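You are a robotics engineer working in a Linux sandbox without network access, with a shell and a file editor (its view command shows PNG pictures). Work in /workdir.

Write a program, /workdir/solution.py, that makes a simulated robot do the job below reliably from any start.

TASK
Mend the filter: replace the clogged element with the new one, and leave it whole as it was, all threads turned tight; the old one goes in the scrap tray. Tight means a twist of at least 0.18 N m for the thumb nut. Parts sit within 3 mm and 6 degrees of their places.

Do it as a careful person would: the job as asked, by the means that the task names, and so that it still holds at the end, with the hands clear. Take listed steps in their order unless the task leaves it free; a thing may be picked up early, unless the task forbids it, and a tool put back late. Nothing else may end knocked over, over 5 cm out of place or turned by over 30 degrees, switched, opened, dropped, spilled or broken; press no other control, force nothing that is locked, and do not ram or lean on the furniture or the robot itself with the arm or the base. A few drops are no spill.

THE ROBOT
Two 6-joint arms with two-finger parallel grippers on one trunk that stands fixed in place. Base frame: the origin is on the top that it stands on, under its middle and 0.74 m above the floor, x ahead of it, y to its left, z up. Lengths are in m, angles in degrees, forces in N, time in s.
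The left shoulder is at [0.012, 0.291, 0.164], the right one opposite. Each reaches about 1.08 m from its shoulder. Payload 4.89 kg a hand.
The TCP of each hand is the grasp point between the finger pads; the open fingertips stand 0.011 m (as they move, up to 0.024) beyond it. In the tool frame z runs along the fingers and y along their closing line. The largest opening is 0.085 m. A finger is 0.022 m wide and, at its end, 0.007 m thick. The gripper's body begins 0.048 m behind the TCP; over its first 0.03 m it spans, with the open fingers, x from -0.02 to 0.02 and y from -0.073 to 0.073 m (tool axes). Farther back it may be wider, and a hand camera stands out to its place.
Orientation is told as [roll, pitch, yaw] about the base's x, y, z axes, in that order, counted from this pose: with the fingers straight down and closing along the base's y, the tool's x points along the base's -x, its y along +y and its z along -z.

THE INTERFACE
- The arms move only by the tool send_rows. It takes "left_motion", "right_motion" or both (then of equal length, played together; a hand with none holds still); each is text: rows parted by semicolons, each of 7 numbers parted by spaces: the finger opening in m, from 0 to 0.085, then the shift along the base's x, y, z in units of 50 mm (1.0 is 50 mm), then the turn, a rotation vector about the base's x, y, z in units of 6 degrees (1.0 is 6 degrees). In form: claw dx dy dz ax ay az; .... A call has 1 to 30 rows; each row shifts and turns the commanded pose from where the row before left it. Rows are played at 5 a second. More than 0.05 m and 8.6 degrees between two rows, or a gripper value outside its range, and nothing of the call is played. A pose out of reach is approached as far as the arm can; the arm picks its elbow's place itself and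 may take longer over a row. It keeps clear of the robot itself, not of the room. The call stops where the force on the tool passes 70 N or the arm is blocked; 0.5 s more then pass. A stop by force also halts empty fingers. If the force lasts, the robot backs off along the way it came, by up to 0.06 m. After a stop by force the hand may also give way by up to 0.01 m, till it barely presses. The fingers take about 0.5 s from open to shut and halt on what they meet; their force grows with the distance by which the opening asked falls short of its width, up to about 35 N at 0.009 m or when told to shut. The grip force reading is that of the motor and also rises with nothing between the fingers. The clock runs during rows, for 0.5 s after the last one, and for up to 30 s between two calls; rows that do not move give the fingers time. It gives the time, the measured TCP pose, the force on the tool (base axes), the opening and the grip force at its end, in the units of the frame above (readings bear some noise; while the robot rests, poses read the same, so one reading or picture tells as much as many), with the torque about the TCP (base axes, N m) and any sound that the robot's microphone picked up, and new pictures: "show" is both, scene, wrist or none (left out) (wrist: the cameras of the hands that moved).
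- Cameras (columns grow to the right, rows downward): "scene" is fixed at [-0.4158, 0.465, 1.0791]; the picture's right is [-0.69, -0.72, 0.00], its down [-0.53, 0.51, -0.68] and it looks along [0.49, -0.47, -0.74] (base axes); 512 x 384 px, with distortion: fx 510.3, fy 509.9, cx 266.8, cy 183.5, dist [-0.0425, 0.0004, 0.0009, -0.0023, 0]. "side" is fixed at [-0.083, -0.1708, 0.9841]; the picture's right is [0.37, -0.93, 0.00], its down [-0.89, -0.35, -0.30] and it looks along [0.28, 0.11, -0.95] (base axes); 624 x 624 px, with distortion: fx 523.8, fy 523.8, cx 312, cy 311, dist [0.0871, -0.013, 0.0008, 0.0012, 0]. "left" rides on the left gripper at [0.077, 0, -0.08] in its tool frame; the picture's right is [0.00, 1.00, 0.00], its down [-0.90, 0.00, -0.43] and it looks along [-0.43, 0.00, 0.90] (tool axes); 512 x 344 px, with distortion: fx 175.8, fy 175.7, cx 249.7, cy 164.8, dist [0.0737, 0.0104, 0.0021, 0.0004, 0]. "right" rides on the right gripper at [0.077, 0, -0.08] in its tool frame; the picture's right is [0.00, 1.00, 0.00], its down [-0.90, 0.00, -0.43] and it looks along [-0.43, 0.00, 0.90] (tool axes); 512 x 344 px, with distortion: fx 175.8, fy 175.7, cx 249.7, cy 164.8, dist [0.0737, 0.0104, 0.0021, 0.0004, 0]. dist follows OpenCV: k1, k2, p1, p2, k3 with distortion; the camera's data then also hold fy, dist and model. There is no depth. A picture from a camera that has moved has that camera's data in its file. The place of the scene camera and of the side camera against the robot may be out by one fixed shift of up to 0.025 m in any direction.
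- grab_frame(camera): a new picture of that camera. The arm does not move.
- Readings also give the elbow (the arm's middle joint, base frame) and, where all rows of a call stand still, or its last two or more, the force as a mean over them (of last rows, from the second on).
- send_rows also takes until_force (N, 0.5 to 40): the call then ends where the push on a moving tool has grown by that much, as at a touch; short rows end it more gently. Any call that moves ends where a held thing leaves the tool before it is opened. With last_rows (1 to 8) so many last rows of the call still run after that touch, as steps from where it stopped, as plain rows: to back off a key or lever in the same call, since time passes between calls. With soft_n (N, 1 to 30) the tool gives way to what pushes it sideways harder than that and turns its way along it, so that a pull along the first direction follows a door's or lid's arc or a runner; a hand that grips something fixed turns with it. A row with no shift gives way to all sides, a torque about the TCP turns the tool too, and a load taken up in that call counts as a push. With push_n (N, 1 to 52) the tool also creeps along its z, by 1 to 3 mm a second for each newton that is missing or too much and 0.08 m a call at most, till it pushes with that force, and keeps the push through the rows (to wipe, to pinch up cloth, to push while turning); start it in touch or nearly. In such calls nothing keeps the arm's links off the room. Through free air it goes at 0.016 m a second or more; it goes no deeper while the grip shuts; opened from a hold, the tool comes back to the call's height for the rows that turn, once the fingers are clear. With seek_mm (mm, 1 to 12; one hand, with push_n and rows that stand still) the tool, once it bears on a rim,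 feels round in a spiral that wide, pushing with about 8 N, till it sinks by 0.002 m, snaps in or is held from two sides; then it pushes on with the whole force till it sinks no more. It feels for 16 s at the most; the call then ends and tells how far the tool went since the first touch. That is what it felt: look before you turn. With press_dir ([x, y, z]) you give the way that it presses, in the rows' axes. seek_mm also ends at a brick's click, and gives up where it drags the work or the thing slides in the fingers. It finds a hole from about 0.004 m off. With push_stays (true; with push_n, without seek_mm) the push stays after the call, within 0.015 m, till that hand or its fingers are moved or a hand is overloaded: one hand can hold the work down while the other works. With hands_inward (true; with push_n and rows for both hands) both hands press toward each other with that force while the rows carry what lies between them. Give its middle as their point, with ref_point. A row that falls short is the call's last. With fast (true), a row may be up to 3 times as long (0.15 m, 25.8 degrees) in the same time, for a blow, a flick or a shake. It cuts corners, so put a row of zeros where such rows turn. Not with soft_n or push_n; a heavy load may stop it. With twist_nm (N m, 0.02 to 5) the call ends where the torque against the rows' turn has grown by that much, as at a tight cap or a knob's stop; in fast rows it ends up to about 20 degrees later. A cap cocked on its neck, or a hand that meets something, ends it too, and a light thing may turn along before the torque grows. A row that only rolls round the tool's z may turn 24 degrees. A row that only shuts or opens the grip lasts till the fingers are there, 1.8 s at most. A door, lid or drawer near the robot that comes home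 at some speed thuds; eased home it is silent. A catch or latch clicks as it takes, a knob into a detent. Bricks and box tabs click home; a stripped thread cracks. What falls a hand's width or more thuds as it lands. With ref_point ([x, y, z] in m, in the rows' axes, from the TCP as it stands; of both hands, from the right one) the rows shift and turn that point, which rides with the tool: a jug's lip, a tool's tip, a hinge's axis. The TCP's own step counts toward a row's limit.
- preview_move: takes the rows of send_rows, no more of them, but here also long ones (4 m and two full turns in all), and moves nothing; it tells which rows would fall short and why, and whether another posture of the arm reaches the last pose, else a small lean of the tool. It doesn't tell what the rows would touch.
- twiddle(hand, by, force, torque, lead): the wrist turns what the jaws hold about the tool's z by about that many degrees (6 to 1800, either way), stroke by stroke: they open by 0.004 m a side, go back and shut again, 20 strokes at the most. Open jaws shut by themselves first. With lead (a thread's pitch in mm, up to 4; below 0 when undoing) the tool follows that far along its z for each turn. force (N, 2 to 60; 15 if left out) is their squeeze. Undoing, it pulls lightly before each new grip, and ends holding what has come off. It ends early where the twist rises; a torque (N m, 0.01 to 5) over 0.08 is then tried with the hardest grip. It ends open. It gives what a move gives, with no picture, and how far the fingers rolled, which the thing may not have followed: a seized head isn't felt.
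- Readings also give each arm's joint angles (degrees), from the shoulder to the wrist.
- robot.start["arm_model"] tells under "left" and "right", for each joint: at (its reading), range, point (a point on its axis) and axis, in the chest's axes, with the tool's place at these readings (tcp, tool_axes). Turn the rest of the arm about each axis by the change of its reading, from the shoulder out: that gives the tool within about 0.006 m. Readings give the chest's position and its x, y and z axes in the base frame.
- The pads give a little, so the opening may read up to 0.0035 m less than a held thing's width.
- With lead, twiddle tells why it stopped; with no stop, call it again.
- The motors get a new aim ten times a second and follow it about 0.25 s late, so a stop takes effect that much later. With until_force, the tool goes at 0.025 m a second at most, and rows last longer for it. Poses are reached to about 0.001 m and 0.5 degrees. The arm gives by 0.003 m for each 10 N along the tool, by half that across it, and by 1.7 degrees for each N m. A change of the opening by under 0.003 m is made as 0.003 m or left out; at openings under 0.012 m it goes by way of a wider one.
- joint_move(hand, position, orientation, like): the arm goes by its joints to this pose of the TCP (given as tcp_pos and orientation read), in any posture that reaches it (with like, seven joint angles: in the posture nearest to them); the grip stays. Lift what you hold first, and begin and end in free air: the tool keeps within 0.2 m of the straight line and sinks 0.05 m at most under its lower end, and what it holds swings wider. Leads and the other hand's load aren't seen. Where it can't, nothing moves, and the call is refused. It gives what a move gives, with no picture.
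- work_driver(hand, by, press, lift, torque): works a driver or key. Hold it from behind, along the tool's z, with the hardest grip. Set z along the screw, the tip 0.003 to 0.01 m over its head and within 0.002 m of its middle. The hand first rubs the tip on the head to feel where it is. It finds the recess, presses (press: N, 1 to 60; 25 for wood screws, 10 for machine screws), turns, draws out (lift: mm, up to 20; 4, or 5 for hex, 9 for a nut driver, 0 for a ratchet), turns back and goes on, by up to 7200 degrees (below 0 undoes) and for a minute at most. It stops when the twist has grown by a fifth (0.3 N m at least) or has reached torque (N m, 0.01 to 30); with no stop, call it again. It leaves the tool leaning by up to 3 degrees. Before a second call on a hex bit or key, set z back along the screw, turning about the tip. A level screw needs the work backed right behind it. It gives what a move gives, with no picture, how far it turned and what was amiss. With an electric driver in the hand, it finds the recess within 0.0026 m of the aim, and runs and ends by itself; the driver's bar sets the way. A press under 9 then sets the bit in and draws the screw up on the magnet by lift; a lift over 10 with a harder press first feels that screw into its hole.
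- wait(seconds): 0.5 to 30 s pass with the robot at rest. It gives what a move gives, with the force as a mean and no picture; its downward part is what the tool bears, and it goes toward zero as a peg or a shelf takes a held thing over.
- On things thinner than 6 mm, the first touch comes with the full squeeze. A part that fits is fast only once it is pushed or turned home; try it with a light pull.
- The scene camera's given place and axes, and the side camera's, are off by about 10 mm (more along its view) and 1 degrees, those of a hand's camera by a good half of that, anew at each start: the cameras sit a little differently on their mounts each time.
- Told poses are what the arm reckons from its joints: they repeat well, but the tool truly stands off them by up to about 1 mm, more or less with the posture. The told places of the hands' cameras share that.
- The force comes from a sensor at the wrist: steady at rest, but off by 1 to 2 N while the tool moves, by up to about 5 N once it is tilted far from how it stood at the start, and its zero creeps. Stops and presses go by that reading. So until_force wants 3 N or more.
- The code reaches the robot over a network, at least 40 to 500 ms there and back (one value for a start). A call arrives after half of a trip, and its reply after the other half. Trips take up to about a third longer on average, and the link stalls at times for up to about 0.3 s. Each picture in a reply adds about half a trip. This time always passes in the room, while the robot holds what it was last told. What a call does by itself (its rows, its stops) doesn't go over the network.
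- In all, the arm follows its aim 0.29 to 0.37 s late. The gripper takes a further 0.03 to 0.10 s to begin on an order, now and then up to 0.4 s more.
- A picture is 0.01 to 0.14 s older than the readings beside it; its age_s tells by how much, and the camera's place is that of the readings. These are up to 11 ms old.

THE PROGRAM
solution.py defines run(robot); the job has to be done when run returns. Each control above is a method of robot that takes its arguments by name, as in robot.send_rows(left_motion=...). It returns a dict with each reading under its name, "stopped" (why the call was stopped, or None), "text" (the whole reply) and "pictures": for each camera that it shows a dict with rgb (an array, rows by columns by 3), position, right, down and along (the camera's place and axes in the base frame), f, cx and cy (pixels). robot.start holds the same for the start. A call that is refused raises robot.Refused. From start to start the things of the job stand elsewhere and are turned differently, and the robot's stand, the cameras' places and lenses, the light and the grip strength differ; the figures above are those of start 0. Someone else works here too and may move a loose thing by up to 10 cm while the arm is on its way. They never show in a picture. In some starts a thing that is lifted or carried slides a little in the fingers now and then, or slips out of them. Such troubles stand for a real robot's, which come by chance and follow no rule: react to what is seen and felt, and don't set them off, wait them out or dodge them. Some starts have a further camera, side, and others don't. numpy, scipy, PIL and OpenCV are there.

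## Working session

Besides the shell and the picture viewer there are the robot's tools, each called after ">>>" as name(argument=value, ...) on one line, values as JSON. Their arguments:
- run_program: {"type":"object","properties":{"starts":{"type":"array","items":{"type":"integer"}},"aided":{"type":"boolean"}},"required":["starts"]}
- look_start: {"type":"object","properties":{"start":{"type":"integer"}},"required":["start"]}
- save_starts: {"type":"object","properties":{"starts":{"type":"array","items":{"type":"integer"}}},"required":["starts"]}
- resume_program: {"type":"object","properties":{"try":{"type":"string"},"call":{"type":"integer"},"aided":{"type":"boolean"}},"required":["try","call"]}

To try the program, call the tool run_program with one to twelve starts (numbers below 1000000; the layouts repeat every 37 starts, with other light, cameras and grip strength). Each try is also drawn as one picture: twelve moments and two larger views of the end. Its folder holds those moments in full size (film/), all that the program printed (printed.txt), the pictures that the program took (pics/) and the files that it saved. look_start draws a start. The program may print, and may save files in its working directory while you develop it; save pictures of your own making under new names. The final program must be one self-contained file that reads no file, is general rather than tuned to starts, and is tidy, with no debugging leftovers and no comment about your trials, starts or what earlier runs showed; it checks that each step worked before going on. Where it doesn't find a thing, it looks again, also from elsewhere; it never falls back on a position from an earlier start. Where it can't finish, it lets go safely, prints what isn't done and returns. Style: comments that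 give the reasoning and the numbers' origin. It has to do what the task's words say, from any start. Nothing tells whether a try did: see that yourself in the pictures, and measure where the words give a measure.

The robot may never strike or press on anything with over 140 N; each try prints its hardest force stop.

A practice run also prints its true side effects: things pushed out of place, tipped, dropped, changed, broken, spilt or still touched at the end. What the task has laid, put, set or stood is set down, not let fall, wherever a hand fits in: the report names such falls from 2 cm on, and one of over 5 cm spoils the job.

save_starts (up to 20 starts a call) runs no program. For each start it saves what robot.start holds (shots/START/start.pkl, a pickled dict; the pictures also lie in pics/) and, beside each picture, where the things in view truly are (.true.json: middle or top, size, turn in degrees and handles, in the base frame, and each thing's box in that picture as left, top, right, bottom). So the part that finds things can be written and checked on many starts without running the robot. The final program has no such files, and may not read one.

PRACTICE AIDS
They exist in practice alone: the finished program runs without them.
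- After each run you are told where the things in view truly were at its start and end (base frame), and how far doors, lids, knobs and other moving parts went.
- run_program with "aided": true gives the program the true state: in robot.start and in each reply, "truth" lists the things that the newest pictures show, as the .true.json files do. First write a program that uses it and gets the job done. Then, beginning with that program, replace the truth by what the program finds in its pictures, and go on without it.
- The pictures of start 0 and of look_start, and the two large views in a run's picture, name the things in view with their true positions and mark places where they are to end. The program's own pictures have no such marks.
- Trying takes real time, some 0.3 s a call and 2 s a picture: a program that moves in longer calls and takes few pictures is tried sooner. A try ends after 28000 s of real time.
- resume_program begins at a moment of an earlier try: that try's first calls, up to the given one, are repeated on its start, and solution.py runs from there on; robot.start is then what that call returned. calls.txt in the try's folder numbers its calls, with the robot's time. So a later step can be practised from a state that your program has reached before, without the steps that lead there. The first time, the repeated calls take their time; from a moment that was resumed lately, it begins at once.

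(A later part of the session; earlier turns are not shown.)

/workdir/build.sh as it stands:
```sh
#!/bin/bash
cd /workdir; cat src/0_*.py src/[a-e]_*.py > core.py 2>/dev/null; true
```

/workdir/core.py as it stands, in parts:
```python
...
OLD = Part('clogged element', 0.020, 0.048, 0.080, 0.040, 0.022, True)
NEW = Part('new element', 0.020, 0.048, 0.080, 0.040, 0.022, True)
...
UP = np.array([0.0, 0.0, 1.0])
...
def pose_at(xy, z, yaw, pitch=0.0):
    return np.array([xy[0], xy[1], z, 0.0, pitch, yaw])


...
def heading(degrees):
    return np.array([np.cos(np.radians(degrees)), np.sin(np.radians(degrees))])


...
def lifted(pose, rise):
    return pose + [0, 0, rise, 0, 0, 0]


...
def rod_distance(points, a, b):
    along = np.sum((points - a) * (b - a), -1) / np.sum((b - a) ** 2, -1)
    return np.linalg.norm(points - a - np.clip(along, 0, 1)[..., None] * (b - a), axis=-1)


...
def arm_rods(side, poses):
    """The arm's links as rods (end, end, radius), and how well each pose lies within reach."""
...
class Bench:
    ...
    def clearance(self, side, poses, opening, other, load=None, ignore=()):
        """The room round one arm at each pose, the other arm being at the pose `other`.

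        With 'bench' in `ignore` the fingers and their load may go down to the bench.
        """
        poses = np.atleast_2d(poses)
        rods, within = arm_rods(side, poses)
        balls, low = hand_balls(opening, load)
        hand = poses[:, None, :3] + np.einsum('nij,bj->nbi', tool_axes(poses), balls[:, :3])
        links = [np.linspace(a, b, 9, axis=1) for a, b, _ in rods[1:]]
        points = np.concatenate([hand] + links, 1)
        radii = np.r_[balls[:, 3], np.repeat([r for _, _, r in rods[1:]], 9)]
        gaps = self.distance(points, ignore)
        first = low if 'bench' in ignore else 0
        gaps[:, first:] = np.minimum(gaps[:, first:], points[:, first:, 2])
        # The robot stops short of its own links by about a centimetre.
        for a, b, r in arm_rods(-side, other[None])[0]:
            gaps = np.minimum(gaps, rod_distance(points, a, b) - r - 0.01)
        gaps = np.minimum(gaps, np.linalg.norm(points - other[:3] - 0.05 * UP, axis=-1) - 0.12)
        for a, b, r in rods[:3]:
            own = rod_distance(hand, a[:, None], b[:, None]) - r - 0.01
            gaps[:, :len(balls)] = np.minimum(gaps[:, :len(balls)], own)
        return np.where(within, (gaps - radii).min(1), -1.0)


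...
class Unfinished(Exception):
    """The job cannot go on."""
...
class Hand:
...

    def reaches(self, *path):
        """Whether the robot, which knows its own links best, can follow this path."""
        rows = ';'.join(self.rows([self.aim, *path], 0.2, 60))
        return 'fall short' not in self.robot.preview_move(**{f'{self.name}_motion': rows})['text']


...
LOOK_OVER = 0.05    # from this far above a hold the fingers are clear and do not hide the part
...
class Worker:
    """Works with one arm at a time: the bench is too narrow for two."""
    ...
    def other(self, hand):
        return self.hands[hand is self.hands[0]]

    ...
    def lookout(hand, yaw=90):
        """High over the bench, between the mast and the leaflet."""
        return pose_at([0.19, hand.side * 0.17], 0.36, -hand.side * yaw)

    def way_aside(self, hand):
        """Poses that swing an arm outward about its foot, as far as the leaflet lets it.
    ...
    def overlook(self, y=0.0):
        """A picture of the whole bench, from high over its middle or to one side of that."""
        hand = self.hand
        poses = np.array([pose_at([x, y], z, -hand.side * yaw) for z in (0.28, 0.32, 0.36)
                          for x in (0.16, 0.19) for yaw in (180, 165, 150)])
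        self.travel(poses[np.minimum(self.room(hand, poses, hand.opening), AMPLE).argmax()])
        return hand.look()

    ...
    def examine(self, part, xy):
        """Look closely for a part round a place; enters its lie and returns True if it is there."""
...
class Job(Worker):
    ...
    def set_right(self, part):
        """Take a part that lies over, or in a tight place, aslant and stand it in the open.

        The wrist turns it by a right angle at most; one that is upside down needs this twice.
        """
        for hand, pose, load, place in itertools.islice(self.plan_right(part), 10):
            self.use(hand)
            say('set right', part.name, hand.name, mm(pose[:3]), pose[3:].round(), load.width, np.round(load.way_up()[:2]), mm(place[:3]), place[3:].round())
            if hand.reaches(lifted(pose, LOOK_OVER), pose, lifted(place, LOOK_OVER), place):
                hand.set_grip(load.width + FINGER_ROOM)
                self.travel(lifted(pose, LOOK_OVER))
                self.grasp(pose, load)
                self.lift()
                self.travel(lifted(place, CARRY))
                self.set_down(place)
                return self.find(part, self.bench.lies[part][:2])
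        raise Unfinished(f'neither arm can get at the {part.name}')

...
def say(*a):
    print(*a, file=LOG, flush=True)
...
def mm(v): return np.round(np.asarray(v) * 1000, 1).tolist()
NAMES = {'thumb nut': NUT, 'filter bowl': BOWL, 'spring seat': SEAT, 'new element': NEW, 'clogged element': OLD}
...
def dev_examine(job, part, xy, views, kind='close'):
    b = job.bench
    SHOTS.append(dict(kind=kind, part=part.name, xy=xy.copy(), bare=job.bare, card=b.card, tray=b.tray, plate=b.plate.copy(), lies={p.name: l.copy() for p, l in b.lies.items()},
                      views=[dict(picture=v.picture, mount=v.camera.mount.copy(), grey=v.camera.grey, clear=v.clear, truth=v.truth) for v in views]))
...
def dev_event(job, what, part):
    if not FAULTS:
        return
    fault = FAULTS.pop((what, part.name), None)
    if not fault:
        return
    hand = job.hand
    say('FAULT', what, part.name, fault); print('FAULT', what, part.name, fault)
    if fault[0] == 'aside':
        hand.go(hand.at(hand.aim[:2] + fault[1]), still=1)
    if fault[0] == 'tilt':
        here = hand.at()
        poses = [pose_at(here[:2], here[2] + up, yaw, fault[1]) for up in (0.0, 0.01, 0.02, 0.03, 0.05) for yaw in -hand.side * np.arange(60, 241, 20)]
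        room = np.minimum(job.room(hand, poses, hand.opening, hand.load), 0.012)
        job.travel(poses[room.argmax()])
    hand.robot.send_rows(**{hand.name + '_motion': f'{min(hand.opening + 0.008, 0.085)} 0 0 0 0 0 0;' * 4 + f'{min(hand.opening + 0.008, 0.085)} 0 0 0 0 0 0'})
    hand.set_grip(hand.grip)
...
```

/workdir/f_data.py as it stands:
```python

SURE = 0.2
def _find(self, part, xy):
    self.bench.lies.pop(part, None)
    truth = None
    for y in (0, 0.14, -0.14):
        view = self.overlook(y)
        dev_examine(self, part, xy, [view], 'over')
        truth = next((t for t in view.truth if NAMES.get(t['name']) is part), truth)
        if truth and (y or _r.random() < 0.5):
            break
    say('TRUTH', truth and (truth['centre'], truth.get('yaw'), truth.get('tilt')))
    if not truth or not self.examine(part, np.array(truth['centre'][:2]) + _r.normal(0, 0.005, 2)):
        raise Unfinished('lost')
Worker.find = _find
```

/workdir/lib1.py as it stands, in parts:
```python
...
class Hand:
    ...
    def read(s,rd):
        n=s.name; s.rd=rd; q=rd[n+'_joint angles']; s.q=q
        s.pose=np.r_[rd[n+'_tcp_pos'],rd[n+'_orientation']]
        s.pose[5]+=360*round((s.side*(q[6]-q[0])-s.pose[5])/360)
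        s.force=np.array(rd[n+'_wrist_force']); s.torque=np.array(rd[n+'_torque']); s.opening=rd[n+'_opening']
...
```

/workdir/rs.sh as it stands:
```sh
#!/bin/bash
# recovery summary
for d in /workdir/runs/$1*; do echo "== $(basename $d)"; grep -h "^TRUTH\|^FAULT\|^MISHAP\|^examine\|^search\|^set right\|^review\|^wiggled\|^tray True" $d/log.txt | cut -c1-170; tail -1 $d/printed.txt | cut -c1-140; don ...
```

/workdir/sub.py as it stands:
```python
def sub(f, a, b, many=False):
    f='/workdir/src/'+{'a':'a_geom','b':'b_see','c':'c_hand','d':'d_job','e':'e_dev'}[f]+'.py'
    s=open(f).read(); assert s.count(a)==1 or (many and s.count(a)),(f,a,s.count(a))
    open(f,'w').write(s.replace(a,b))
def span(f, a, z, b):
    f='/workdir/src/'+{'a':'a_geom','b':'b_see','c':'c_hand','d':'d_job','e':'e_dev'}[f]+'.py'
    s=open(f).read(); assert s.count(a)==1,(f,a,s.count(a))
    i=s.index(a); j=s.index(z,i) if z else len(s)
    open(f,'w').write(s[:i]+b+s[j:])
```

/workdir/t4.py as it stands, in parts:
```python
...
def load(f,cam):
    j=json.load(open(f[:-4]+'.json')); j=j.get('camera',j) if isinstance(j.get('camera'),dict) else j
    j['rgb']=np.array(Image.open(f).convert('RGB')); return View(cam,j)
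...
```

```bash
cd /workdir; ./rs.sh 029 | cut -c1-150 | head -120
```

```text
== 029_start11
FAULT lifted bowl ('aside', array([-0.   , -0.013]))
MISHAP the bowl has left the fingers
TRUTH ([0.146, -0.014, 0.077], -87.0, 14)
examine bowl [144.1, -11.7] [146.5, -15.2, 76.9] [ 0.05 -0.23  0.97] 0.59
FAULT above spring seat ('tilt', 60)
MISHAP the spring seat has left the fingers
TRUTH ([0.238, 0.075, 0.006], -34.0, 0)
examine spring seat [237.0, 74.2] [238.2, 74.3, 6.7] [0.02 0.02 1.  ] 0.85
FAULT lifted clogged element ('aside', array([0.027, 0.025]))
MISHAP the clogged element has left the fingers
TRUTH ([0.265, -0.018, 0.02], 150.0, 90)
examine clogged element [260.6, -25.6] [265.2, -19.5, 18.3] [-0.5  -0.87  0.02] 0.61
set right clogged element left [260.5, -27.6, 34.2] [  0. -20.  60.] 0.04 [50. 19.] [51.0, -111.6, 43.5] [   0.   50. -140.]
TRUTH ([0.049, -0.112, 0.024], -65.0, 180)
examine clogged element [45.6, -121.6] [50.7, -110.9, 27.2] [-0.08 -0.05  1.  ] 0.52
FAULT lifted new element ('tilt', 55)
MISHAP the new element has left the fingers
Stopped: the right arm did not get where it was sent: it fell short. Not done: fit the new element, fit the spring seat, fit the bowl, fit t
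== 029_start12
FAULT lifted clogged element ('aside', array([-0.003,  0.055]))
MISHAP the clogged element has left the fingers
TRUTH ([0.053, 0.056, 0.02], 25.0, 90)
examine clogged element [53.7, 51.5] [54.2, 54.9, 24.8] [ 0.42 -0.82  0.39] 0.44
review clogged element [54.2, 54.9] [157.8, -6.7] 0.39
Stopped: neither arm can get at the clogged element. Not done: scrap the clogged element, fit the new element, fit the spring seat, fit the 
== 029_start2
FAULT lifted spring seat ('aside', array([0.015, 0.007]))
MISHAP the spring seat has left the fingers
TRUTH ([0.222, 0.112, 0.006], 110.0, 0)
examine spring seat [218.0, 114.3] [221.8, 112.5, 6.9] [0.03 0.   1.  ] 0.78
MISHAP the spring seat has left the fingers
TRUTH ([0.21, 0.015, 0.006], 70.0, 0)
examine spring seat [212.7, 12.0] [210.1, 15.4, 6.9] [ 0.03 -0.01  1.  ] 0.81
FAULT lifted clogged element ('aside', array([0.019, 0.017]))
MISHAP the clogged element has left the fingers
TRUTH ([0.214, 0.026, 0.02], -55.0, 90)
examine clogged element [209.5, 30.2] [213.8, 26.6, 19.3] [-0.82 -0.56  0.04] 0.55
set right clogged element left [221.5, 31.8, 34.7] [ 0. 20. 34.] 0.04 [-35.  37.] [220.7, 201.5, 47.7] [   0.  -35. -130.]
TRUTH ([0.232, 0.214, 0.024], 160.0, 0)
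examine clogged element [233.7, 216.1] [231.6, 215.1, 24.0] [ 0.03 -0.    1.  ] 0.79
MISHAP the new element does not stand where it should
TRUTH ([0.005, 0.162, 0.024], -178.0, 0)
examine new element [8.9, 172.3] [4.8, 162.9, 24.4] [0.02 0.01 1.  ] 0.95
FAULT lifted new element ('tilt', 55)
MISHAP the new element has left the fingers
TRUTH ([0.007, 0.162, 0.02], 132.0, 90)
examine new element [-1.6, 154.5] [7.2, 162.5, 20.7] [-0.75 -0.67  0.  ] 0.93
set right new element left [-2.9, 153.6, 36.1] [  0. -35.  42.] 0.04 [50.  5.] [201.1, 182.9, 40.4] [ 0. 50. 50.]
TRUTH ([0.193, 0.173, 0.024], -177.0, 0)
examine new element [193.6, 178.4] [192.6, 173.2, 24.4] [0.02 0.02 1.  ] 0.94
FAULT over stud thumb nut ('aside', array([-0.001, -0.039]))
MISHAP the thumb nut has left the fingers
TRUTH ([0.175, -0.151, 0.008], 120.0, 180)
examine thumb nut [176.1, -149.6] [174.7, -150.4, 6.7] [ 0.05  0.06 -1.  ] 0.58
set right thumb nut left [169.5, -149.3, 26.1] [  0. -20. -12.] 0.03 [ 50. 112.] [103.9, 126.8, 28.4] [   0.   50. -190.]
set right thumb nut right [182.3, -145.6, 25.8] [ 0. 35. 33.] 0.03 [-35. 106.] [134.5, 135.4, 31.4] [  0. -35. -50.]
TRUTH ([0.139, 0.129, 0.015], 40.0, 90)
examine thumb nut [143.3, 123.4] [139.2, 127.1, 4.6] [-0.   -0.01 -1.  ] 0.35
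set right thumb nut right [144.4, 119.8, 24.7] [  0. -35. 126.] 0.03 [50. 95.] [129.2, 124.4, 26.3] [  0.  50. 140.]
TRUTH ([0.133, 0.121, 0.008], 49.0, 0)
examine thumb nut [134.2, 130.0] [129.9, 116.0, 4.7] [ 0.01 -0.01  1.  ] 0.27
Done: the filter is whole, its nut is tight and the old element is in the tray.
== 029_start4
FAULT lifted thumb nut ('aside', array([0.053, 0.011]))
MISHAP the thumb nut has left the fingers
TRUTH ([0.204, 0.001, 0.008], 58.0, 0)
examine thumb nut [196.5, 12.3] [219.1, 12.4, 13.6] [-0.8  -0.5   0.32] 0.29
set right thumb nut left [224.2, 15.5, 29.3] [   0.    0. -148.] 0.03 [-35.  36.] [256.8, 89.1, 25.7] [   0.  -35. -110.]
MISHAP the fingers did not find the thumb nut
TRUTH ([0.204, 0.001, 0.008], 58.0, 0)
examine thumb nut [209.5, -0.6] [180.5, -6.4, 22.4] [ 0.84  0.05 -0.54] 0.44
review thumb nut [180.5, -6.4] [115.2, -217.3] 0.58
Stopped: neither arm can get at the thumb nut. Not done: take off the thumb nut, take off the bowl, take off the spring seat, scrap the clog
== 029_start5
FAULT lifted clogged element ('aside', array([ 0.028, -0.012]))
MISHAP the clogged element has left the fingers
TRUTH ([0.208, -0.036, 0.023], -115.0, 97)
examine clogged element [216.0, -35.0] [207.8, -36.1, 22.3] [-0.9   0.42  0.12] 0.58
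set right clogged element left [221.3, -42.4, 34.8] [  0.  20. -25.] 0.04 [-35.  42.] [25.3, -150.9, 50.6] [   0.  -35. -140.]
TRUTH ([0.0, -0.158, 0.02], 119.0, 90)
examine clogged element [-0.4, -163.8] [0.8, -155.5, 20.2] [-0.87 -0.5   0.02] 0.6
set right clogged element right [13.8, -148.0, 33.7] [  0. -20. 210.] 0.04 [50. 21.] [30.5, -107.8, 48.3] [  0.  50. -30.]
TRUTH ([0.037, -0.115, 0.024], -149.0, 180)
examine clogged element [34.6, -118.6] [38.4, -112.9, 25.8] [0.02 0.02 1.  ] 0.53
FAULT lifted new element ('tilt', 55)
MISHAP the new element has left the fingers
TRUTH ([0.067, 0.074, 0.02], 72.0, 90)
examine new element [66.7, 71.1] [66.4, 73.8, 20.1] [ 0.95 -0.31  0.  ] 0.77
set right new element left [88.5, 66.5, 28.7] [   0.  -35. -198.] 0.04 [50.  5.] [20.8, -109.6, 49.5] [   0.   50. -120.]
set right new element right [88.5, 66.5, 28.7] [  0. -35. 162.] 0.04 [50.  5.] [18.4, -119.2, 49.5] [  0.  50. 210.]
set right new element left [88.5, 66.5, 28.7] [  0.  35. -18.] 0.04 [-35.  20.] [24.0, -104.1, 54.2] [   0.  -35. -240.]
set right new element right [88.5, 66.5, 28.7] [  0.  35. -18.] 0.04 [-35.  20.] [23.9, -128.0, 54.2] [  0. -35.  20.]
set right new element left [68.3, 79.5, 33.4] [   0.    0. -108.] 0.048 [  0 100] [28.6, -184.1, 33.4] [   0.    0. -140.]
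set right new element left [68.3, 79.5, 33.4] [   0.    0. -108.] 0.048 [  0 100] [31.4, -184.1, 33.4] [  0.   0. -40.]
set right new element right [68.8, 81.1, 31.0] [ 0. 35. 72.] 0.048 [  0 100] [12.0, -152.0, 33.4] [  0.   0. 130.]
set right new element right [68.8, 81.1, 31.0] [ 0. 35. 72.] 0.048 [  0 100] [12.0, -128.0, 33.4] [  0.   0. 120.]
set right new element left [66.4, 73.8, 33.4] [   0.    0. -108.] 0.048 [  0 100] [36.0, -188.0, 33.4] [   0.    0. -120.]
set right new element left [66.4, 73.8, 33.4] [   0.    0. -108.] 0.048 [  0 100] [24.0, -188.0, 33.4] [  0.   0. -80.]
Stopped: neither arm can get at the new element. Not done: fit the new element, fit the spring seat, fit the bowl, fit the thumb nut.
== 029_start7
FAULT above thumb nut ('tilt', 60)
MISHAP the thumb nut has left the fingers
TRUTH ([0.179, -0.13, 0.008], 5.0, 0)
examine thumb nut [174.3, -130.1] [179.4, -130.1, 7.7] [-0.04  0.1   0.99] 0.4
FAULT above bowl ('tilt', 60)
MISHAP the bowl has left the fingers
TRUTH ([0.057, 0.115, 0.027], 156.0, 90)
examine bowl [50.3, 112.7] [55.7, 114.6, 33.7] [ 0.38  0.92 -0.11] 0.5
set right bowl right [65.3, 138.0, 42.0] [ 0. 35. 68.] 0.053 [-35.  26.] [143.4, 112.7, 67.3] [  0. -35. 130.]
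TRUTH ([0.15, 0.102, 0.032], 149.0, 0)
examine bowl [143.6, 92.8] [150.0, 102.4, 32.0] [-0.01  0.01  1.  ] 0.78
FAULT lifted spring seat ('aside', array([ 0.014, -0.018]))
MISHAP the spring seat has left the fingers
TRUTH ([0.234, -0.079, 0.006], -78.0, 0)
examine spring seat [227.7, -77.6] [234.5, -78.6, 5.7] [0.07 0.03 1.  ] 0.78
set right spring seat right [223.5, -78.6, 28.0] [  0. -20.   0.] 0.03 [-20.   0.] [70.3, -95.8, 28.0] [  0. -20. 160.]
TRUTH ([0.058, -0.091, 0.006], 83.0, 0)
examine spring seat [57.1, -103.6] [58.6, -90.8, 7.1] [-0.   -0.01  1.  ] 0.91
FAULT lifted new element ('tilt', 55)
```

```bash
cd /workdir; grep "^    l" runs/029_start11/log.txt | tail -2 | cut -c1-140; cat > t9.py <<'E'
from core import *
import sys,re,ast
L=[l for l in open('runs/029_start11/log.txt') if l.startswith('    l')][-1]
a=re.findall(r'\[[^\]]*\]',L); other=np.r_[np.array(ast.literal_eval(a[0]))/1000,ast.literal_eval(a[1])]
def gaps(side,pose,other):
    rods,_=arm_rods(side,pose[None]); R=arm_rods(-side,other[None])[0]
    G=np.array([[ (rod_distance(np.linspace(a[0],b[0],20),c,d)-r-s).min() for c,d,s in R] for a,b,r in rods])
    i=np.unravel_index(G.argmin(),G.shape); return mm(G.min()),i
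for p in ([.1,.1458,.0638,0,50.4,66.8],[.1,.1458,.0638,0,55,60]): print(gaps(-1,np.array(p),other))
# closest approach in all normal runs
import glob
res=[]
for d in sorted(glob.glob('runs/02[6-9]*')):
    P={}; best=(999,)
    for l in open(d+'/log.txt'):
        if l.startswith(('    l ','    r ')):
            a=re.findall(r'\[[^\]]*\]',l)
            try: P[l[4]]=np.r_[np.array(ast.literal_eval(a[0]))/1000,ast.literal_eval(a[1])]
            except Exception: continue
            if len(P)==2 and P[l[4]][2]<0.25:
                s=1 if l[4]=='l' else -1
                g=gaps(s,P[l[4]],P['r' if s==1 else 'l'])
                if g[0]<best[0]: best=(g[0],[int(x) for x in g[1]],mm(P[l[4]][:3]),P[l[4]][4:].tolist())
    res.append((best,d[5:]))
for r in sorted(res)[:8]: print(r)
E
python3 t9.py
```

```text
    l 428.0 [190.1, 169.7, 360.0] [-0.3, -0.1, -89.9] err [0.1, -0.3, 0.0] F [0.9, -0.2, -0.6] Tz 0.0 op 0.0576 
    l 435.8 [59.9, 869.9, 500.0] [-0.1, -0.2, 54.1] err [-0.1, -0.1, 0.0] F [0.8, 0.2, -0.2] Tz -0.01 op 0.0576 
(29.8, (np.int64(7), np.int64(2)))
(30.7, (np.int64(7), np.int64(2)))
((29.7, [7, 2], [100.1, 145.8, 64.7], [50.4, 66.8]), '029_start11')
((43.7, [7, 0], [50.5, 95.2, 47.7], [50.0, 70.2]), '029_start8')
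((57.1, [6, 0], [65.9, 138.4, 41.8], [35.3, 67.2]), '029_start7')
((66.7, [6, 0], [134.2, 136.0, 32.1], [-35.1, -49.9]), '029_start2')
((77.7, [7, 0], [95.5, -236.2, 42.3], [0.2, -189.8]), '027_start1')
((78.8, [7, 0], [109.4, -239.1, 88.7], [-0.2, -140.3]), '026_start123')
((83.8, [6, 0], [15.7, 106.5, 29.7], [-35.0, 239.5]), '028_start5')
((91.9, [7, 0], [123.0, 228.6, 48.4], [0.0, 160.1]), '028_start8')
```

```bash
cd /workdir; python3 - <<'E'
from sub import *
sub('a','''        # The robot stops short of its own links by about a centimetre.
        for a, b, r in arm_rods(-side, other[None])[0]:
            gaps = np.minimum(gaps, rod_distance(points, a, b) - r - 0.01)
''','''        # The robot keeps 3 cm off these rods of the other arm, and about 1 cm off its own.
        for a, b, r in arm_rods(-side, other[None])[0]:
            gaps = np.minimum(gaps, rod_distance(points, a, b) - r - 0.03)
''')
span('c','    def reaches(self',None,'''    def reaches(self, pose):
        """Whether the robot, which knows its own links best, can get round its mast to a pose."""
        ahead = [pose_at([0.17, end[1]], 0.2, end[5]) for end in (self.aim, pose)]
        rows = ';'.join(self.rows([self.aim, *ahead, lifted(pose, 0.05), pose], 0.2, 60))
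        return 'fall short' not in self.robot.preview_move(**{f'{self.name}_motion': rows})['text']
''')
sub('d','hand.reaches(lifted(pose, LOOK_OVER), pose, lifted(place, LOOK_OVER), place)','hand.reaches(pose) and hand.reaches(place)')
sub('e','''    fault = FAULTS.pop((what, part.name), None)
    if not fault:
        return
''','''    faults = FAULTS.get((what, part.name))
    if not faults:
        return
    fault = faults.pop(0)
''')
E
./build.sh
cat > f_drop.py <<'E'

_r = np.random.default_rng(int(os.getcwd().split('start')[-1]))
FAULTS = {}
def _add(p):
    k = _r.integers(3)
    off = (_r.uniform(0.012, 0.06) * heading(_r.uniform(-110, 110))).round(3)
    if k == 0:
        key, f = 'over stud' if p is not OLD else 'lifted', ('aside', off)
    elif k == 1 or p is NEW:
        key, f = 'lifted', ('tilt', 50) if p is NEW else ('aside', off)
    else:
        key, f = 'above' if p is not OLD else 'lifted', ('tilt', 50) if p is not OLD else ('aside', off)
    FAULTS.setdefault((key, p.name), []).append(f)
for _p in PLAN(_r): _add(_p)
E
cat > t10.py <<'E'
from core import *
import pickle,glob
class R: pass
for f in sorted(glob.glob('shots/*/start.pkl'))[:2]:
    R.start=pickle.load(open(f,'rb')); j=Job(R)
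    for h in j.hands:
        w=j.way_aside(h); print(len(w), mm(j.bench.clearance(h.side,w,0.085,j.lookout(j.other(h)))))
E
python3 t10.py
(cat core.py; echo; echo 'PLAN = lambda r: [NUT]*4 + [SEAT, [OLD, BOWL][r.integers(2)]]'; cat f_drop.py f_data.py) > solution.py
```

```text
13 [104.0, 104.0, 104.0, 104.0, 104.0, 104.0, 104.0, 104.0, 104.0, 104.0, 104.0, 104.0, 104.0]
13 [104.0, 104.0, 104.0, 104.0, 104.0, 104.0, 104.0, 104.0, 104.0, 104.0, 104.0, 104.0, 104.0]
13 [104.0, 104.0, 104.0, 104.0, 104.0, 104.0, 104.0, 104.0, 104.0, 104.0, 104.0, 104.0, 104.0]
13 [104.0, 104.0, 104.0, 104.0, 104.0, 104.0, 104.0, 104.0, 104.0, 104.0, 104.0, 104.0, 104.0]
```

```bash
cd /workdir; cat > f_data.py <<'E'

SURE = 0.15
def _find(self, part, xy):
    self.bench.lies.pop(part, None)
    truth = None
    for y in (0, 0.14, -0.14):
        view = self.overlook(y)
        dev_examine(self, part, xy, [view], 'over')
        truth = next((t for t in view.truth or [] if NAMES.get(t['name']) is part), truth)
        if truth and (y or _r.random() < 0.6):
            break
    say('TRUTH', truth and (truth['centre'], truth.get('yaw'), truth.get('tilt')))
    if not truth or not self.examine(part, np.array(truth['centre'][:2]) + _r.normal(0, 0.005, 2)):
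        raise Unfinished('lost')
    tilt = truth.get('tilt') or 0
    if (tilt < 3 or tilt > 177) and np.linalg.norm(self.bench.lies[part][:3] - truth['centre']) > 0.003:
        self.bench.lies[part] = np.r_[truth['centre'], UP if tilt < 3 or part.reversible else -UP]
Worker.find = _find
E
(cat core.py; echo; echo 'PLAN = lambda r: [NUT]*4 + [SEAT, [OLD, BOWL][r.integers(2)]]'; cat f_drop.py f_data.py) > solution.py; python3 -c "import ast;ast.parse(open('solution.py').read())"
```

```text
(no output)
```

>>> run_program(starts=[13,14,15,16,18,19,20,21], aided=true)

```text
start 13: the program ran to its end; ended at 217 s after 122 calls; force stops 0; side effects: none; picture: runs/030_start13/film.png
truly, at the start (base frame, m): new element middle [0.229, 0.16, 0.024], turned -106.0 degrees; spring seat middle [0.145, 0.09, 0.086], turned -90.0 degrees; filter bowl middle [0.145, 0.09, 0.064], turned -90.0 degrees; thumb nut middle [0.145, 0.09, 0.104], turned -90.0 degrees; clogged element middle [0.145, 0.09, 0.056], turned -90.0 degrees; scrap tray top [0.067, -0.165, 0.004], turned -62.0 degrees; light switch rocker middle [0.534, 0.3, 0.453], turned to 7.0 degrees (shut -7.0, open 7.0); filter leaflet middle [0.381, 0.165, 0.133], turned -94.0 degrees
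truly, at the end (base frame, m): new element middle [0.229, 0.16, 0.024], turned -106.0 degrees; spring seat middle [0.145, 0.09, 0.086], turned -90.0 degrees; filter bowl middle [0.145, 0.09, 0.064], turned -90.0 degrees; thumb nut middle [0.087, 0.115, 0.008], turned -92.0 degrees; clogged element middle [0.145, 0.09, 0.056], turned -90.0 degrees; scrap tray top [0.067, -0.165, 0.004], turned -62.0 degrees; filter leaflet middle [0.381, 0.165, 0.133], turned -94.0 degrees; light switch rocker middle [0.534, 0.3, 0.453], turned to 7.0 degrees (shut -7.0, open 7.0)
truly, parts that move: light switch rocker turns from -7 (shut) to 7 (open) degrees: 7 at the start, 7 to 7 on the way, 7 at the end
FAULT above thumb nut ('tilt', 50)
Trying again: the thumb nut has left the fingers.
Stopped: neither arm can get at the thumb nut. Not done: take off the thumb nut, take off the bowl, take off the spring seat, scrap the clogged element, fit the new element, fit the spring seat, fit the bowl, fit the thumb nut.

start 14: the program ran to its end; ended at 218 s after 120 calls; force stops 0; side effects: none; picture: runs/030_start14/film.png
truly, at the start (base frame, m): new element middle [0.032, 0.117, 0.024], turned 164.0 degrees; spring seat middle [0.145, -0.01, 0.086], turned -90.0 degrees; filter bowl middle [0.145, -0.01, 0.064], turned -90.0 degrees; thumb nut middle [0.145, -0.01, 0.104], turned -90.0 degrees; clogged element middle [0.145, -0.01, 0.056], turned -90.0 degrees; scrap tray top [0.144, -0.174, 0.004], turned -122.0 degrees; filter leaflet middle [0.376, -0.119, 0.133], turned -91.0 degrees
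truly, at the end (base frame, m): new element middle [0.032, 0.117, 0.024], turned 164.0 degrees; spring seat middle [0.145, -0.01, 0.086], turned -90.0 degrees; filter bowl middle [0.145, -0.01, 0.064], turned -90.0 degrees; thumb nut middle [0.271, 0.03, 0.015], turned 65.0 degrees; clogged element middle [0.145, -0.01, 0.056], turned -90.0 degrees; scrap tray top [0.144, -0.174, 0.004], turned -122.0 degrees; filter leaflet middle [0.376, -0.119, 0.133], turned -91.0 degrees
FAULT lifted thumb nut ('aside', array([0.042, 0.008]))
Trying again: the thumb nut has left the fingers.
Stopped: neither arm can get at the thumb nut. Not done: take off the thumb nut, take off the bowl, take off the spring seat, scrap the clogged element, fit the new element, fit the spring seat, fit the bowl, fit the thumb nut.

start 15: the program ran to its end; ended at 1231 s after 582 calls; force stops 0; side effects: none; picture: runs/030_start15/film.png
truly, at the start (base frame, m): new element middle [0.025, 0.221, 0.024], turned -121.0 degrees; filter bowl middle [0.145, -0.01, 0.064], turned -90.0 degrees; thumb nut middle [0.145, -0.01, 0.104], turned -90.0 degrees; clogged element middle [0.145, -0.01, 0.056], turned -90.0 degrees; scrap tray top [0.223, -0.28, 0.004], turned -84.0 degrees; light switch rocker middle [0.534, 0.2, 0.453], turned to 7.0 degrees (shut -7.0, open 7.0); filter leaflet middle [0.403, -0.061, 0.133], turned -89.0 degrees; scrap tray middle [0.223, -0.28, 0.013], turned -84.0 degrees
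truly, at the end (base frame, m): new element middle [0.145, -0.01, 0.056], turned -117.0 degrees; spring seat middle [0.146, -0.01, 0.086], turned -153.0 degrees; filter bowl middle [0.145, -0.009, 0.064], turned 34.0 degrees; thumb nut middle [0.145, -0.01, 0.104], turned 9.0 degrees; clogged element middle [0.244, -0.273, 0.028], turned -88.0 degrees; scrap tray top [0.223, -0.28, 0.004], turned -84.0 degrees; filter leaflet middle [0.403, -0.061, 0.133], turned -89.0 degrees; scrap tray middle [0.223, -0.28, 0.013], turned -84.0 degrees
truly, parts that move: light switch rocker turns from -7 (shut) to 7 (open) degrees: 7 at the start, 7 to 7 on the way, 7 at the end
FAULT above thumb nut ('tilt', 50)
Trying again: the thumb nut has left the fingers.
FAULT above thumb nut ('tilt', 50)
Trying again: the thumb nut has left the fingers.
FAULT lifted bowl ('aside', array([0.001, 0.013]))
Trying again: the bowl has left the fingers.
FAULT lifted spring seat ('aside', array([0.051, 0.011]))
Trying again: the spring seat has left the fingers.
FAULT over stud thumb nut ('aside', array([ 0.008, -0.039]))
Trying again: the thumb nut has left the fingers.
FAULT over stud thumb nut ('aside', array([ 0.039, -0.026]))
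Trying again: the thumb nut has left the fingers.
Done: the filter is whole, its nut is tight and the old element is in the tray.

start 16: the program ran to its end; ended at 1063 s after 515 calls; force stops 0; side effects: none; picture: runs/030_start16/film.png
truly, at the start (base frame, m): new element middle [0.168, 0.171, 0.024], turned 159.0 degrees; spring seat middle [0.145, -0.01, 0.086], turned -90.0 degrees; filter bowl middle [0.145, -0.01, 0.064], turned -90.0 degrees; thumb nut middle [0.145, -0.01, 0.104], turned -90.0 degrees; clogged element middle [0.145, -0.01, 0.056], turned -90.0 degrees; scrap tray top [0.101, -0.18, 0.004], turned -129.0 degrees; filter leaflet middle [0.406, -0.06, 0.133], turned -94.0 degrees
truly, at the end (base frame, m): new element middle [0.145, -0.009, 0.056], turned -171.0 degrees; spring seat middle [0.144, -0.01, 0.086], turned 26.0 degrees; filter bowl middle [0.145, -0.009, 0.064], turned -5.0 degrees; thumb nut middle [0.145, -0.01, 0.104], turned -37.0 degrees; clogged element middle [0.107, -0.171, 0.028], turned -89.0 degrees; scrap tray top [0.101, -0.18, 0.004], turned -129.0 degrees; scrap tray middle [0.101, -0.18, 0.013], turned -129.0 degrees; filter leaflet middle [0.406, -0.06, 0.133], turned -94.0 degrees
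FAULT lifted thumb nut ('aside', array([ 0.   , -0.033]))
Trying again: the thumb nut has left the fingers.
FAULT above thumb nut ('tilt', 50)
Trying again: the thumb nut has left the fingers.
FAULT lifted thumb nut ('aside', array([-0.011, -0.04 ]))
Trying again: the thumb nut has left the fingers.
FAULT lifted thumb nut ('aside', array([0.011, 0.053]))
Trying again: the thumb nut has left the fingers.
FAULT over stud spring seat ('aside', array([ 0.011, -0.044]))
Trying again: the spring seat has left the fingers.
FAULT over stud bowl ('aside', array([-0.017,  0.056]))
Trying again: the bowl has left the fingers.
Done: the filter is whole, its nut is tight and the old element is in the tray.

start 18: the program ran to its end; ended at 292 s after 150 calls; force stops 0; side effects: none; picture: runs/030_start18/film.png
truly, at the start (base frame, m): new element middle [0.073, 0.199, 0.024], turned -78.0 degrees; spring seat middle [0.145, 0.09, 0.086], turned -90.0 degrees; filter bowl middle [0.145, 0.09, 0.064], turned -90.0 degrees; thumb nut middle [0.145, 0.09, 0.104], turned -90.0 degrees; clogged element middle [0.145, 0.09, 0.056], turned -90.0 degrees; scrap tray top [0.091, -0.171, 0.004], turned -119.0 degrees; light switch rocker middle [0.534, 0.3, 0.453], turned to 7.0 degrees (shut -7.0, open 7.0); filter leaflet middle [0.4, 0.126, 0.133], turned -90.0 degrees
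truly, at the end (base frame, m): new element middle [0.073, 0.199, 0.024], turned -78.0 degrees; spring seat middle [0.145, 0.09, 0.086], turned -90.0 degrees; filter bowl middle [0.145, 0.09, 0.064], turned -90.0 degrees; thumb nut middle [0.334, 0.193, 0.01], turned 129.0 degrees; clogged element middle [0.145, 0.09, 0.056], turned -90.0 degrees; filter leaflet middle [0.436, 0.128, 0.133], turned -95.0 degrees; light switch rocker middle [0.534, 0.3, 0.453], turned to 7.0 degrees (shut -7.0, open 7.0)
truly, parts that move: light switch rocker turns from -7 (shut) to 7 (open) degrees: 7 at the start, 7 to 7 on the way, 7 at the end
FAULT lifted thumb nut ('aside', array([ 0.031, -0.035]))
Trying again: the thumb nut has left the fingers.
FAULT lifted thumb nut ('aside', array([0.057, 0.014]))
Trying again: the thumb nut has left the fingers.
   ! 283.2 [341.3, 196.4, 73.0] stopped in row 3 (left hand): the held thing left the tool; the commanded pose is now the measured one
Stopped: the left arm did not get where it was sent: stopped in row 3 (left hand): the held thing left the tool; the commanded pose is now the measured one. Not done: take off the thumb nut, take off the bowl, take off the spring seat, scrap the clogged element, fit the new element, fit the spring seat, fit the bowl, fit the thumb nut.

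start 19: the program ran to its end; ended at 652 s after 297 calls; force stops 0; side effects: none; picture: runs/030_start19/film.png
truly, at the start (base frame, m): new element middle [0.101, 0.13, 0.024], turned -116.0 degrees; filter bowl middle [0.145, -0.01, 0.064], turned -90.0 degrees; thumb nut middle [0.145, -0.01, 0.104], turned -90.0 degrees; clogged element middle [0.145, -0.01, 0.056], turned -90.0 degrees; scrap tray top [0.069, -0.176, 0.004], turned -79.0 degrees; filter leaflet middle [0.395, 0.101, 0.133], turned -90.0 degrees
truly, at the end (base frame, m): new element middle [0.101, 0.13, 0.024], turned -116.0 degrees; spring seat middle [0.146, -0.01, 0.086], turned -92.0 degrees; filter bowl middle [0.187, -0.161, 0.027], turned 40.0 degrees; thumb nut middle [0.23, -0.048, 0.008], turned 31.0 degrees; clogged element middle [0.145, -0.01, 0.056], turned -93.0 degrees; scrap tray top [0.069, -0.176, 0.004], turned -79.0 degrees; filter leaflet middle [0.395, 0.101, 0.133], turned -90.0 degrees
FAULT lifted thumb nut ('aside', array([ 0.036, -0.043]))
Trying again: the thumb nut has left the fingers.
FAULT above thumb nut ('tilt', 50)
Trying again: the thumb nut has left the fingers.
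FAULT above thumb nut ('tilt', 50)
Trying again: the thumb nut has left the fingers.
FAULT lifted bowl ('aside', array([0.041, 0.021]))
Trying again: the bowl has left the fingers.
Stopped: the bowl cannot be stood upright. Not done: take off the bowl, take off the spring seat, scrap the clogged element, fit the new element, fit the spring seat, fit the bowl, fit the thumb nut.

start 20: the program ran to its end; ended at 913 s after 424 calls; force stops 0; side effects: none; picture: runs/030_start20/film.png
truly, at the start (base frame, m): new element middle [0.083, 0.171, 0.024], turned -130.0 degrees; spring seat middle [0.145, 0.09, 0.086], turned -90.0 degrees; filter bowl middle [0.145, 0.09, 0.064], turned -90.0 degrees; thumb nut middle [0.145, 0.09, 0.104], turned -90.0 degrees; clogged element middle [0.145, 0.09, 0.056], turned -90.0 degrees; scrap tray top [0.057, -0.142, 0.004], turned -119.0 degrees; filter leaflet middle [0.389, 0.011, 0.133], turned -91.0 degrees; light switch rocker middle [0.534, 0.3, 0.453], turned to 7.0 degrees (shut -7.0, open 7.0)
truly, at the end (base frame, m): new element middle [0.145, 0.091, 0.056], turned -150.0 degrees; spring seat middle [0.145, 0.09, 0.086], turned -106.0 degrees; filter bowl middle [0.146, 0.089, 0.064], turned 41.0 degrees; thumb nut middle [0.047, 0.102, 0.008], turned 49.0 degrees; clogged element middle [0.058, -0.145, 0.028], turned -139.0 degrees; scrap tray top [0.057, -0.142, 0.004], turned -119.0 degrees; filter leaflet middle [0.389, 0.011, 0.133], turned -91.0 degrees; light switch rocker middle [0.534, 0.3, 0.453], turned to 7.0 degrees (shut -7.0, open 7.0)
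truly, parts that move: light switch rocker turns from -7 (shut) to 7 (open) degrees: 7 at the start, 7 to 7 on the way, 7 at the end
FAULT lifted thumb nut ('aside', array([-0.005,  0.016]))
Trying again: the thumb nut has left the fingers.
FAULT above thumb nut ('tilt', 50)
Trying again: the thumb nut has left the fingers.
FAULT lifted bowl ('aside', array([0.006, 0.013]))
Trying again: the bowl has left the fingers.
FAULT above spring seat ('tilt', 50)
Trying again: the spring seat has left the fingers.
FAULT over stud thumb nut ('aside', array([ 0.004, -0.034]))
Trying again: the thumb nut has left the fingers.
Trying again: the thumb nut does not stand where it should.
Stopped: lost. Not done: fit the thumb nut.

start 21: the program ran to its end; ended at 485 s after 231 calls; force stops 0; side effects: none; picture: runs/030_start21/film.png
truly, at the start (base frame, m): new element middle [0.136, 0.083, 0.024], turned -120.0 degrees; spring seat middle [0.145, -0.01, 0.086], turned -90.0 degrees; filter bowl middle [0.145, -0.01, 0.064], turned -90.0 degrees; thumb nut middle [0.145, -0.01, 0.104], turned -90.0 degrees; clogged element middle [0.145, -0.01, 0.056], turned -90.0 degrees; scrap tray top [0.142, -0.196, 0.004], turned -74.0 degrees; filter leaflet middle [0.364, 0.104, 0.133], turned -98.0 degrees
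truly, at the end (base frame, m): new element middle [0.136, 0.087, 0.024], turned -128.0 degrees; spring seat middle [0.224, -0.112, 0.006], turned -30.0 degrees; filter bowl middle [0.203, 0.137, 0.032], turned -90.0 degrees; thumb nut middle [0.059, 0.1, 0.008], turned 62.0 degrees; clogged element middle [0.145, -0.01, 0.056], turned -90.0 degrees; scrap tray top [0.142, -0.196, 0.004], turned -74.0 degrees; scrap tray middle [0.142, -0.196, 0.013], turned -74.0 degrees; filter leaflet middle [0.364, 0.104, 0.133], turned -98.0 degrees
FAULT lifted thumb nut ('aside', array([-0.011,  0.041]))
Trying again: the thumb nut has left the fingers.
FAULT above thumb nut ('tilt', 50)
Trying again: the thumb nut has left the fingers.
FAULT above thumb nut ('tilt', 50)
Trying again: the thumb nut has left the fingers.
FAULT above spring seat ('tilt', 50)
Trying again: the spring seat has left the fingers.
Stopped: the left arm has no clear way to [0.16 0.   0.28]. Not done: take off the spring seat, scrap the clogged element, fit the new element, fit the spring seat, fit the bowl, fit the thumb nut.
```

```bash
cd /workdir; for s in 13 14 18 19 20 21; do echo "== $s"; grep -h "^TRUTH\|^FAULT\|^MISHAP\|^examine\|^search\|^set right\|^review\|^wiggled\|^tray True\|^survey" runs/030_start$s/log.txt | tail -14 | cut -c1-150; done
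```

```text
== 13
survey [ 0.283  0.169 -4.   ] [0.147 0.088 0.   ] [  0.071  -0.159 -65.   ] [0.229 0.159 0.   ] [0.43 0.36 0.68 0.87]
FAULT above thumb nut ('tilt', 50)
MISHAP the thumb nut has left the fingers
TRUTH ([0.087, 0.115, 0.008], -92.0, 0)
examine thumb nut [78.0, 123.4] [85.9, 116.0, 8.1] [-0.1  -0.04  0.99] 0.51
review thumb nut [85.9, 116.0] [143.9, 45.3] 0.63
== 14
survey [ 0.274 -0.113 -2.   ] [ 1.42e-01 -7.00e-03  1.00e+01] [ 0.143 -0.168 60.   ] [0.031 0.121 0.   ] [0.56 0.37 0.72 0.83]
FAULT lifted thumb nut ('aside', array([0.042, 0.008]))
MISHAP the thumb nut has left the fingers
TRUTH ([0.271, 0.03, 0.015], 65.0, 90)
examine thumb nut [272.7, 19.4] [270.8, 29.6, 13.7] [-0.89  0.45 -0.03] 0.56
review new element [31.1, 120.8] [30.3, 120.1] 0.4
== 18
survey [0.302 0.125 0.   ] [0.146 0.092 0.   ] [ 0.091 -0.17  65.   ] [0.073 0.206 0.   ] [0.4  0.36 0.7  0.86]
FAULT lifted thumb nut ('aside', array([ 0.031, -0.035]))
MISHAP the thumb nut has left the fingers
TRUTH ([0.282, 0.183, 0.008], 111.0, 0)
examine thumb nut [279.4, 183.0] [282.4, 182.9, 7.3] [ 0.02 -0.    1.  ] 0.54
FAULT lifted thumb nut ('aside', array([0.057, 0.014]))
MISHAP the thumb nut has left the fingers
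== 19
TRUTH ([0.228, -0.006, 0.027], -71.0, 90)
examine bowl [220.2, -10.2] [227.0, -6.2, 25.6] [0.95 0.32 0.02] 0.61
set right bowl left [248.3, 1.1, 37.7] [ 0. 20. 19.] 0.053 [-35.  34.] [191.0, -130.9, 66.9] [   0.  -35. -110.]
TRUTH ([0.175, -0.152, 0.027], 162.0, 90)
examine bowl [173.5, -148.9] [174.3, -150.1, 25.1] [-0.32 -0.95 -0.02] 0.61
set right bowl left [168.8, -166.1, 38.6] [   0.   20. -109.] 0.053 [-35.  36.] [192.5, -126.7, 63.2] [   0.  -35. -110.]
TRUTH ([0.185, -0.155, 0.027], 162.0, 90)
examine bowl [186.6, -160.9] [185.4, -153.2, 25.8] [ 0.34  0.94 -0.07] 0.59
set right bowl left [194.0, -129.3, 34.7] [   0.  -35. -110.] 0.053 [50.  9.] [173.4, 101.2, 62.1] [   0.   50. -190.]
TRUTH ([0.179, 0.1, 0.032], 24.0, 180)
examine bowl [176.4, 93.9] [178.3, 100.1, 32.6] [ 0.  0. -1.] 0.5
set right bowl left [182.6, 105.8, 61.1] [   0.  -35. -127.] 0.053 [50. 95.] [197.9, -185.3, 38.7] [  0.  50. -50.]
TRUTH ([0.187, -0.161, 0.027], 40.0, 90)
examine bowl [180.9, -159.5] [188.3, -162.5, 26.5] [ 0.65 -0.75  0.1 ] 0.61
== 20
examine spring seat [191.4, 187.8] [199.8, 188.6, 6.6] [ 0.04 -0.05  1.  ] 0.75
FAULT over stud thumb nut ('aside', array([ 0.004, -0.034]))
MISHAP the thumb nut has left the fingers
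TRUTH ([0.142, -0.08, 0.008], 61.0, 180)
examine thumb nut [142.9, -91.9] [141.8, -79.6, 6.5] [ 0.01  0.01 -1.  ] 0.45
set right thumb nut right [149.8, -75.6, 26.5] [  0. -35. 207.] 0.03 [50. 94.] [124.9, 220.0, 26.2] [  0.  50. 180.]
TRUTH ([0.142, 0.234, 0.015], 91.0, 90)
examine thumb nut [150.0, 236.2] [141.4, 233.9, 14.5] [ 1.    0.04 -0.04] 0.64
set right thumb nut right [150.4, 234.3, 27.3] [  0. -35. 182.] 0.03 [50.  8.] [40.3, 109.2, 23.7] [  0.  50. 130.]
TRUTH ([0.047, 0.102, 0.008], 49.0, 0)
examine thumb nut [43.9, 88.8] [57.1, 90.5, 9.7] [-0.11 -0.37 -0.92] 0.23
MISHAP the thumb nut does not stand where it should
TRUTH ([0.047, 0.102, 0.008], 49.0, 0)
examine thumb nut [54.5, 105.3] [53.4, 94.6, 7.3] [ 0.08  0.18 -0.98] 0.15
== 21
examine thumb nut [-9.0, 241.9] [-15.1, 246.4, 7.1] [ 0.05  0.02 -1.  ] 0.64
set right thumb nut left [-7.7, 241.3, 26.6] [   0.  -35. -215.] 0.03 [50. 93.] [65.7, 151.2, 26.1] [   0.   50. -190.]
set right thumb nut right [-6.1, 245.6, 26.6] [  0. -35. 175.] 0.03 [50. 92.] [17.4, -140.0, 26.0] [  0.  50. 180.]
FAULT above thumb nut ('tilt', 50)
MISHAP the thumb nut has left the fingers
TRUTH ([-0.002, -0.14, 0.008], -178.0, 0)
examine thumb nut [1.1, -138.9] [-1.3, -139.9, 6.3] [-0.07 -0.1   0.99] 0.56
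review thumb nut [-1.3, -139.9] [144.0, 35.4] 0.58
FAULT above thumb nut ('tilt', 50)
MISHAP the thumb nut has left the fingers
TRUTH ([0.089, -0.094, 0.008], -108.0, 0)
examine thumb nut [89.0, -94.7] [89.2, -94.4, 6.7] [-0.09 -0.12  0.99] 0.52
FAULT above spring seat ('tilt', 50)
MISHAP the spring seat has left the fingers
```

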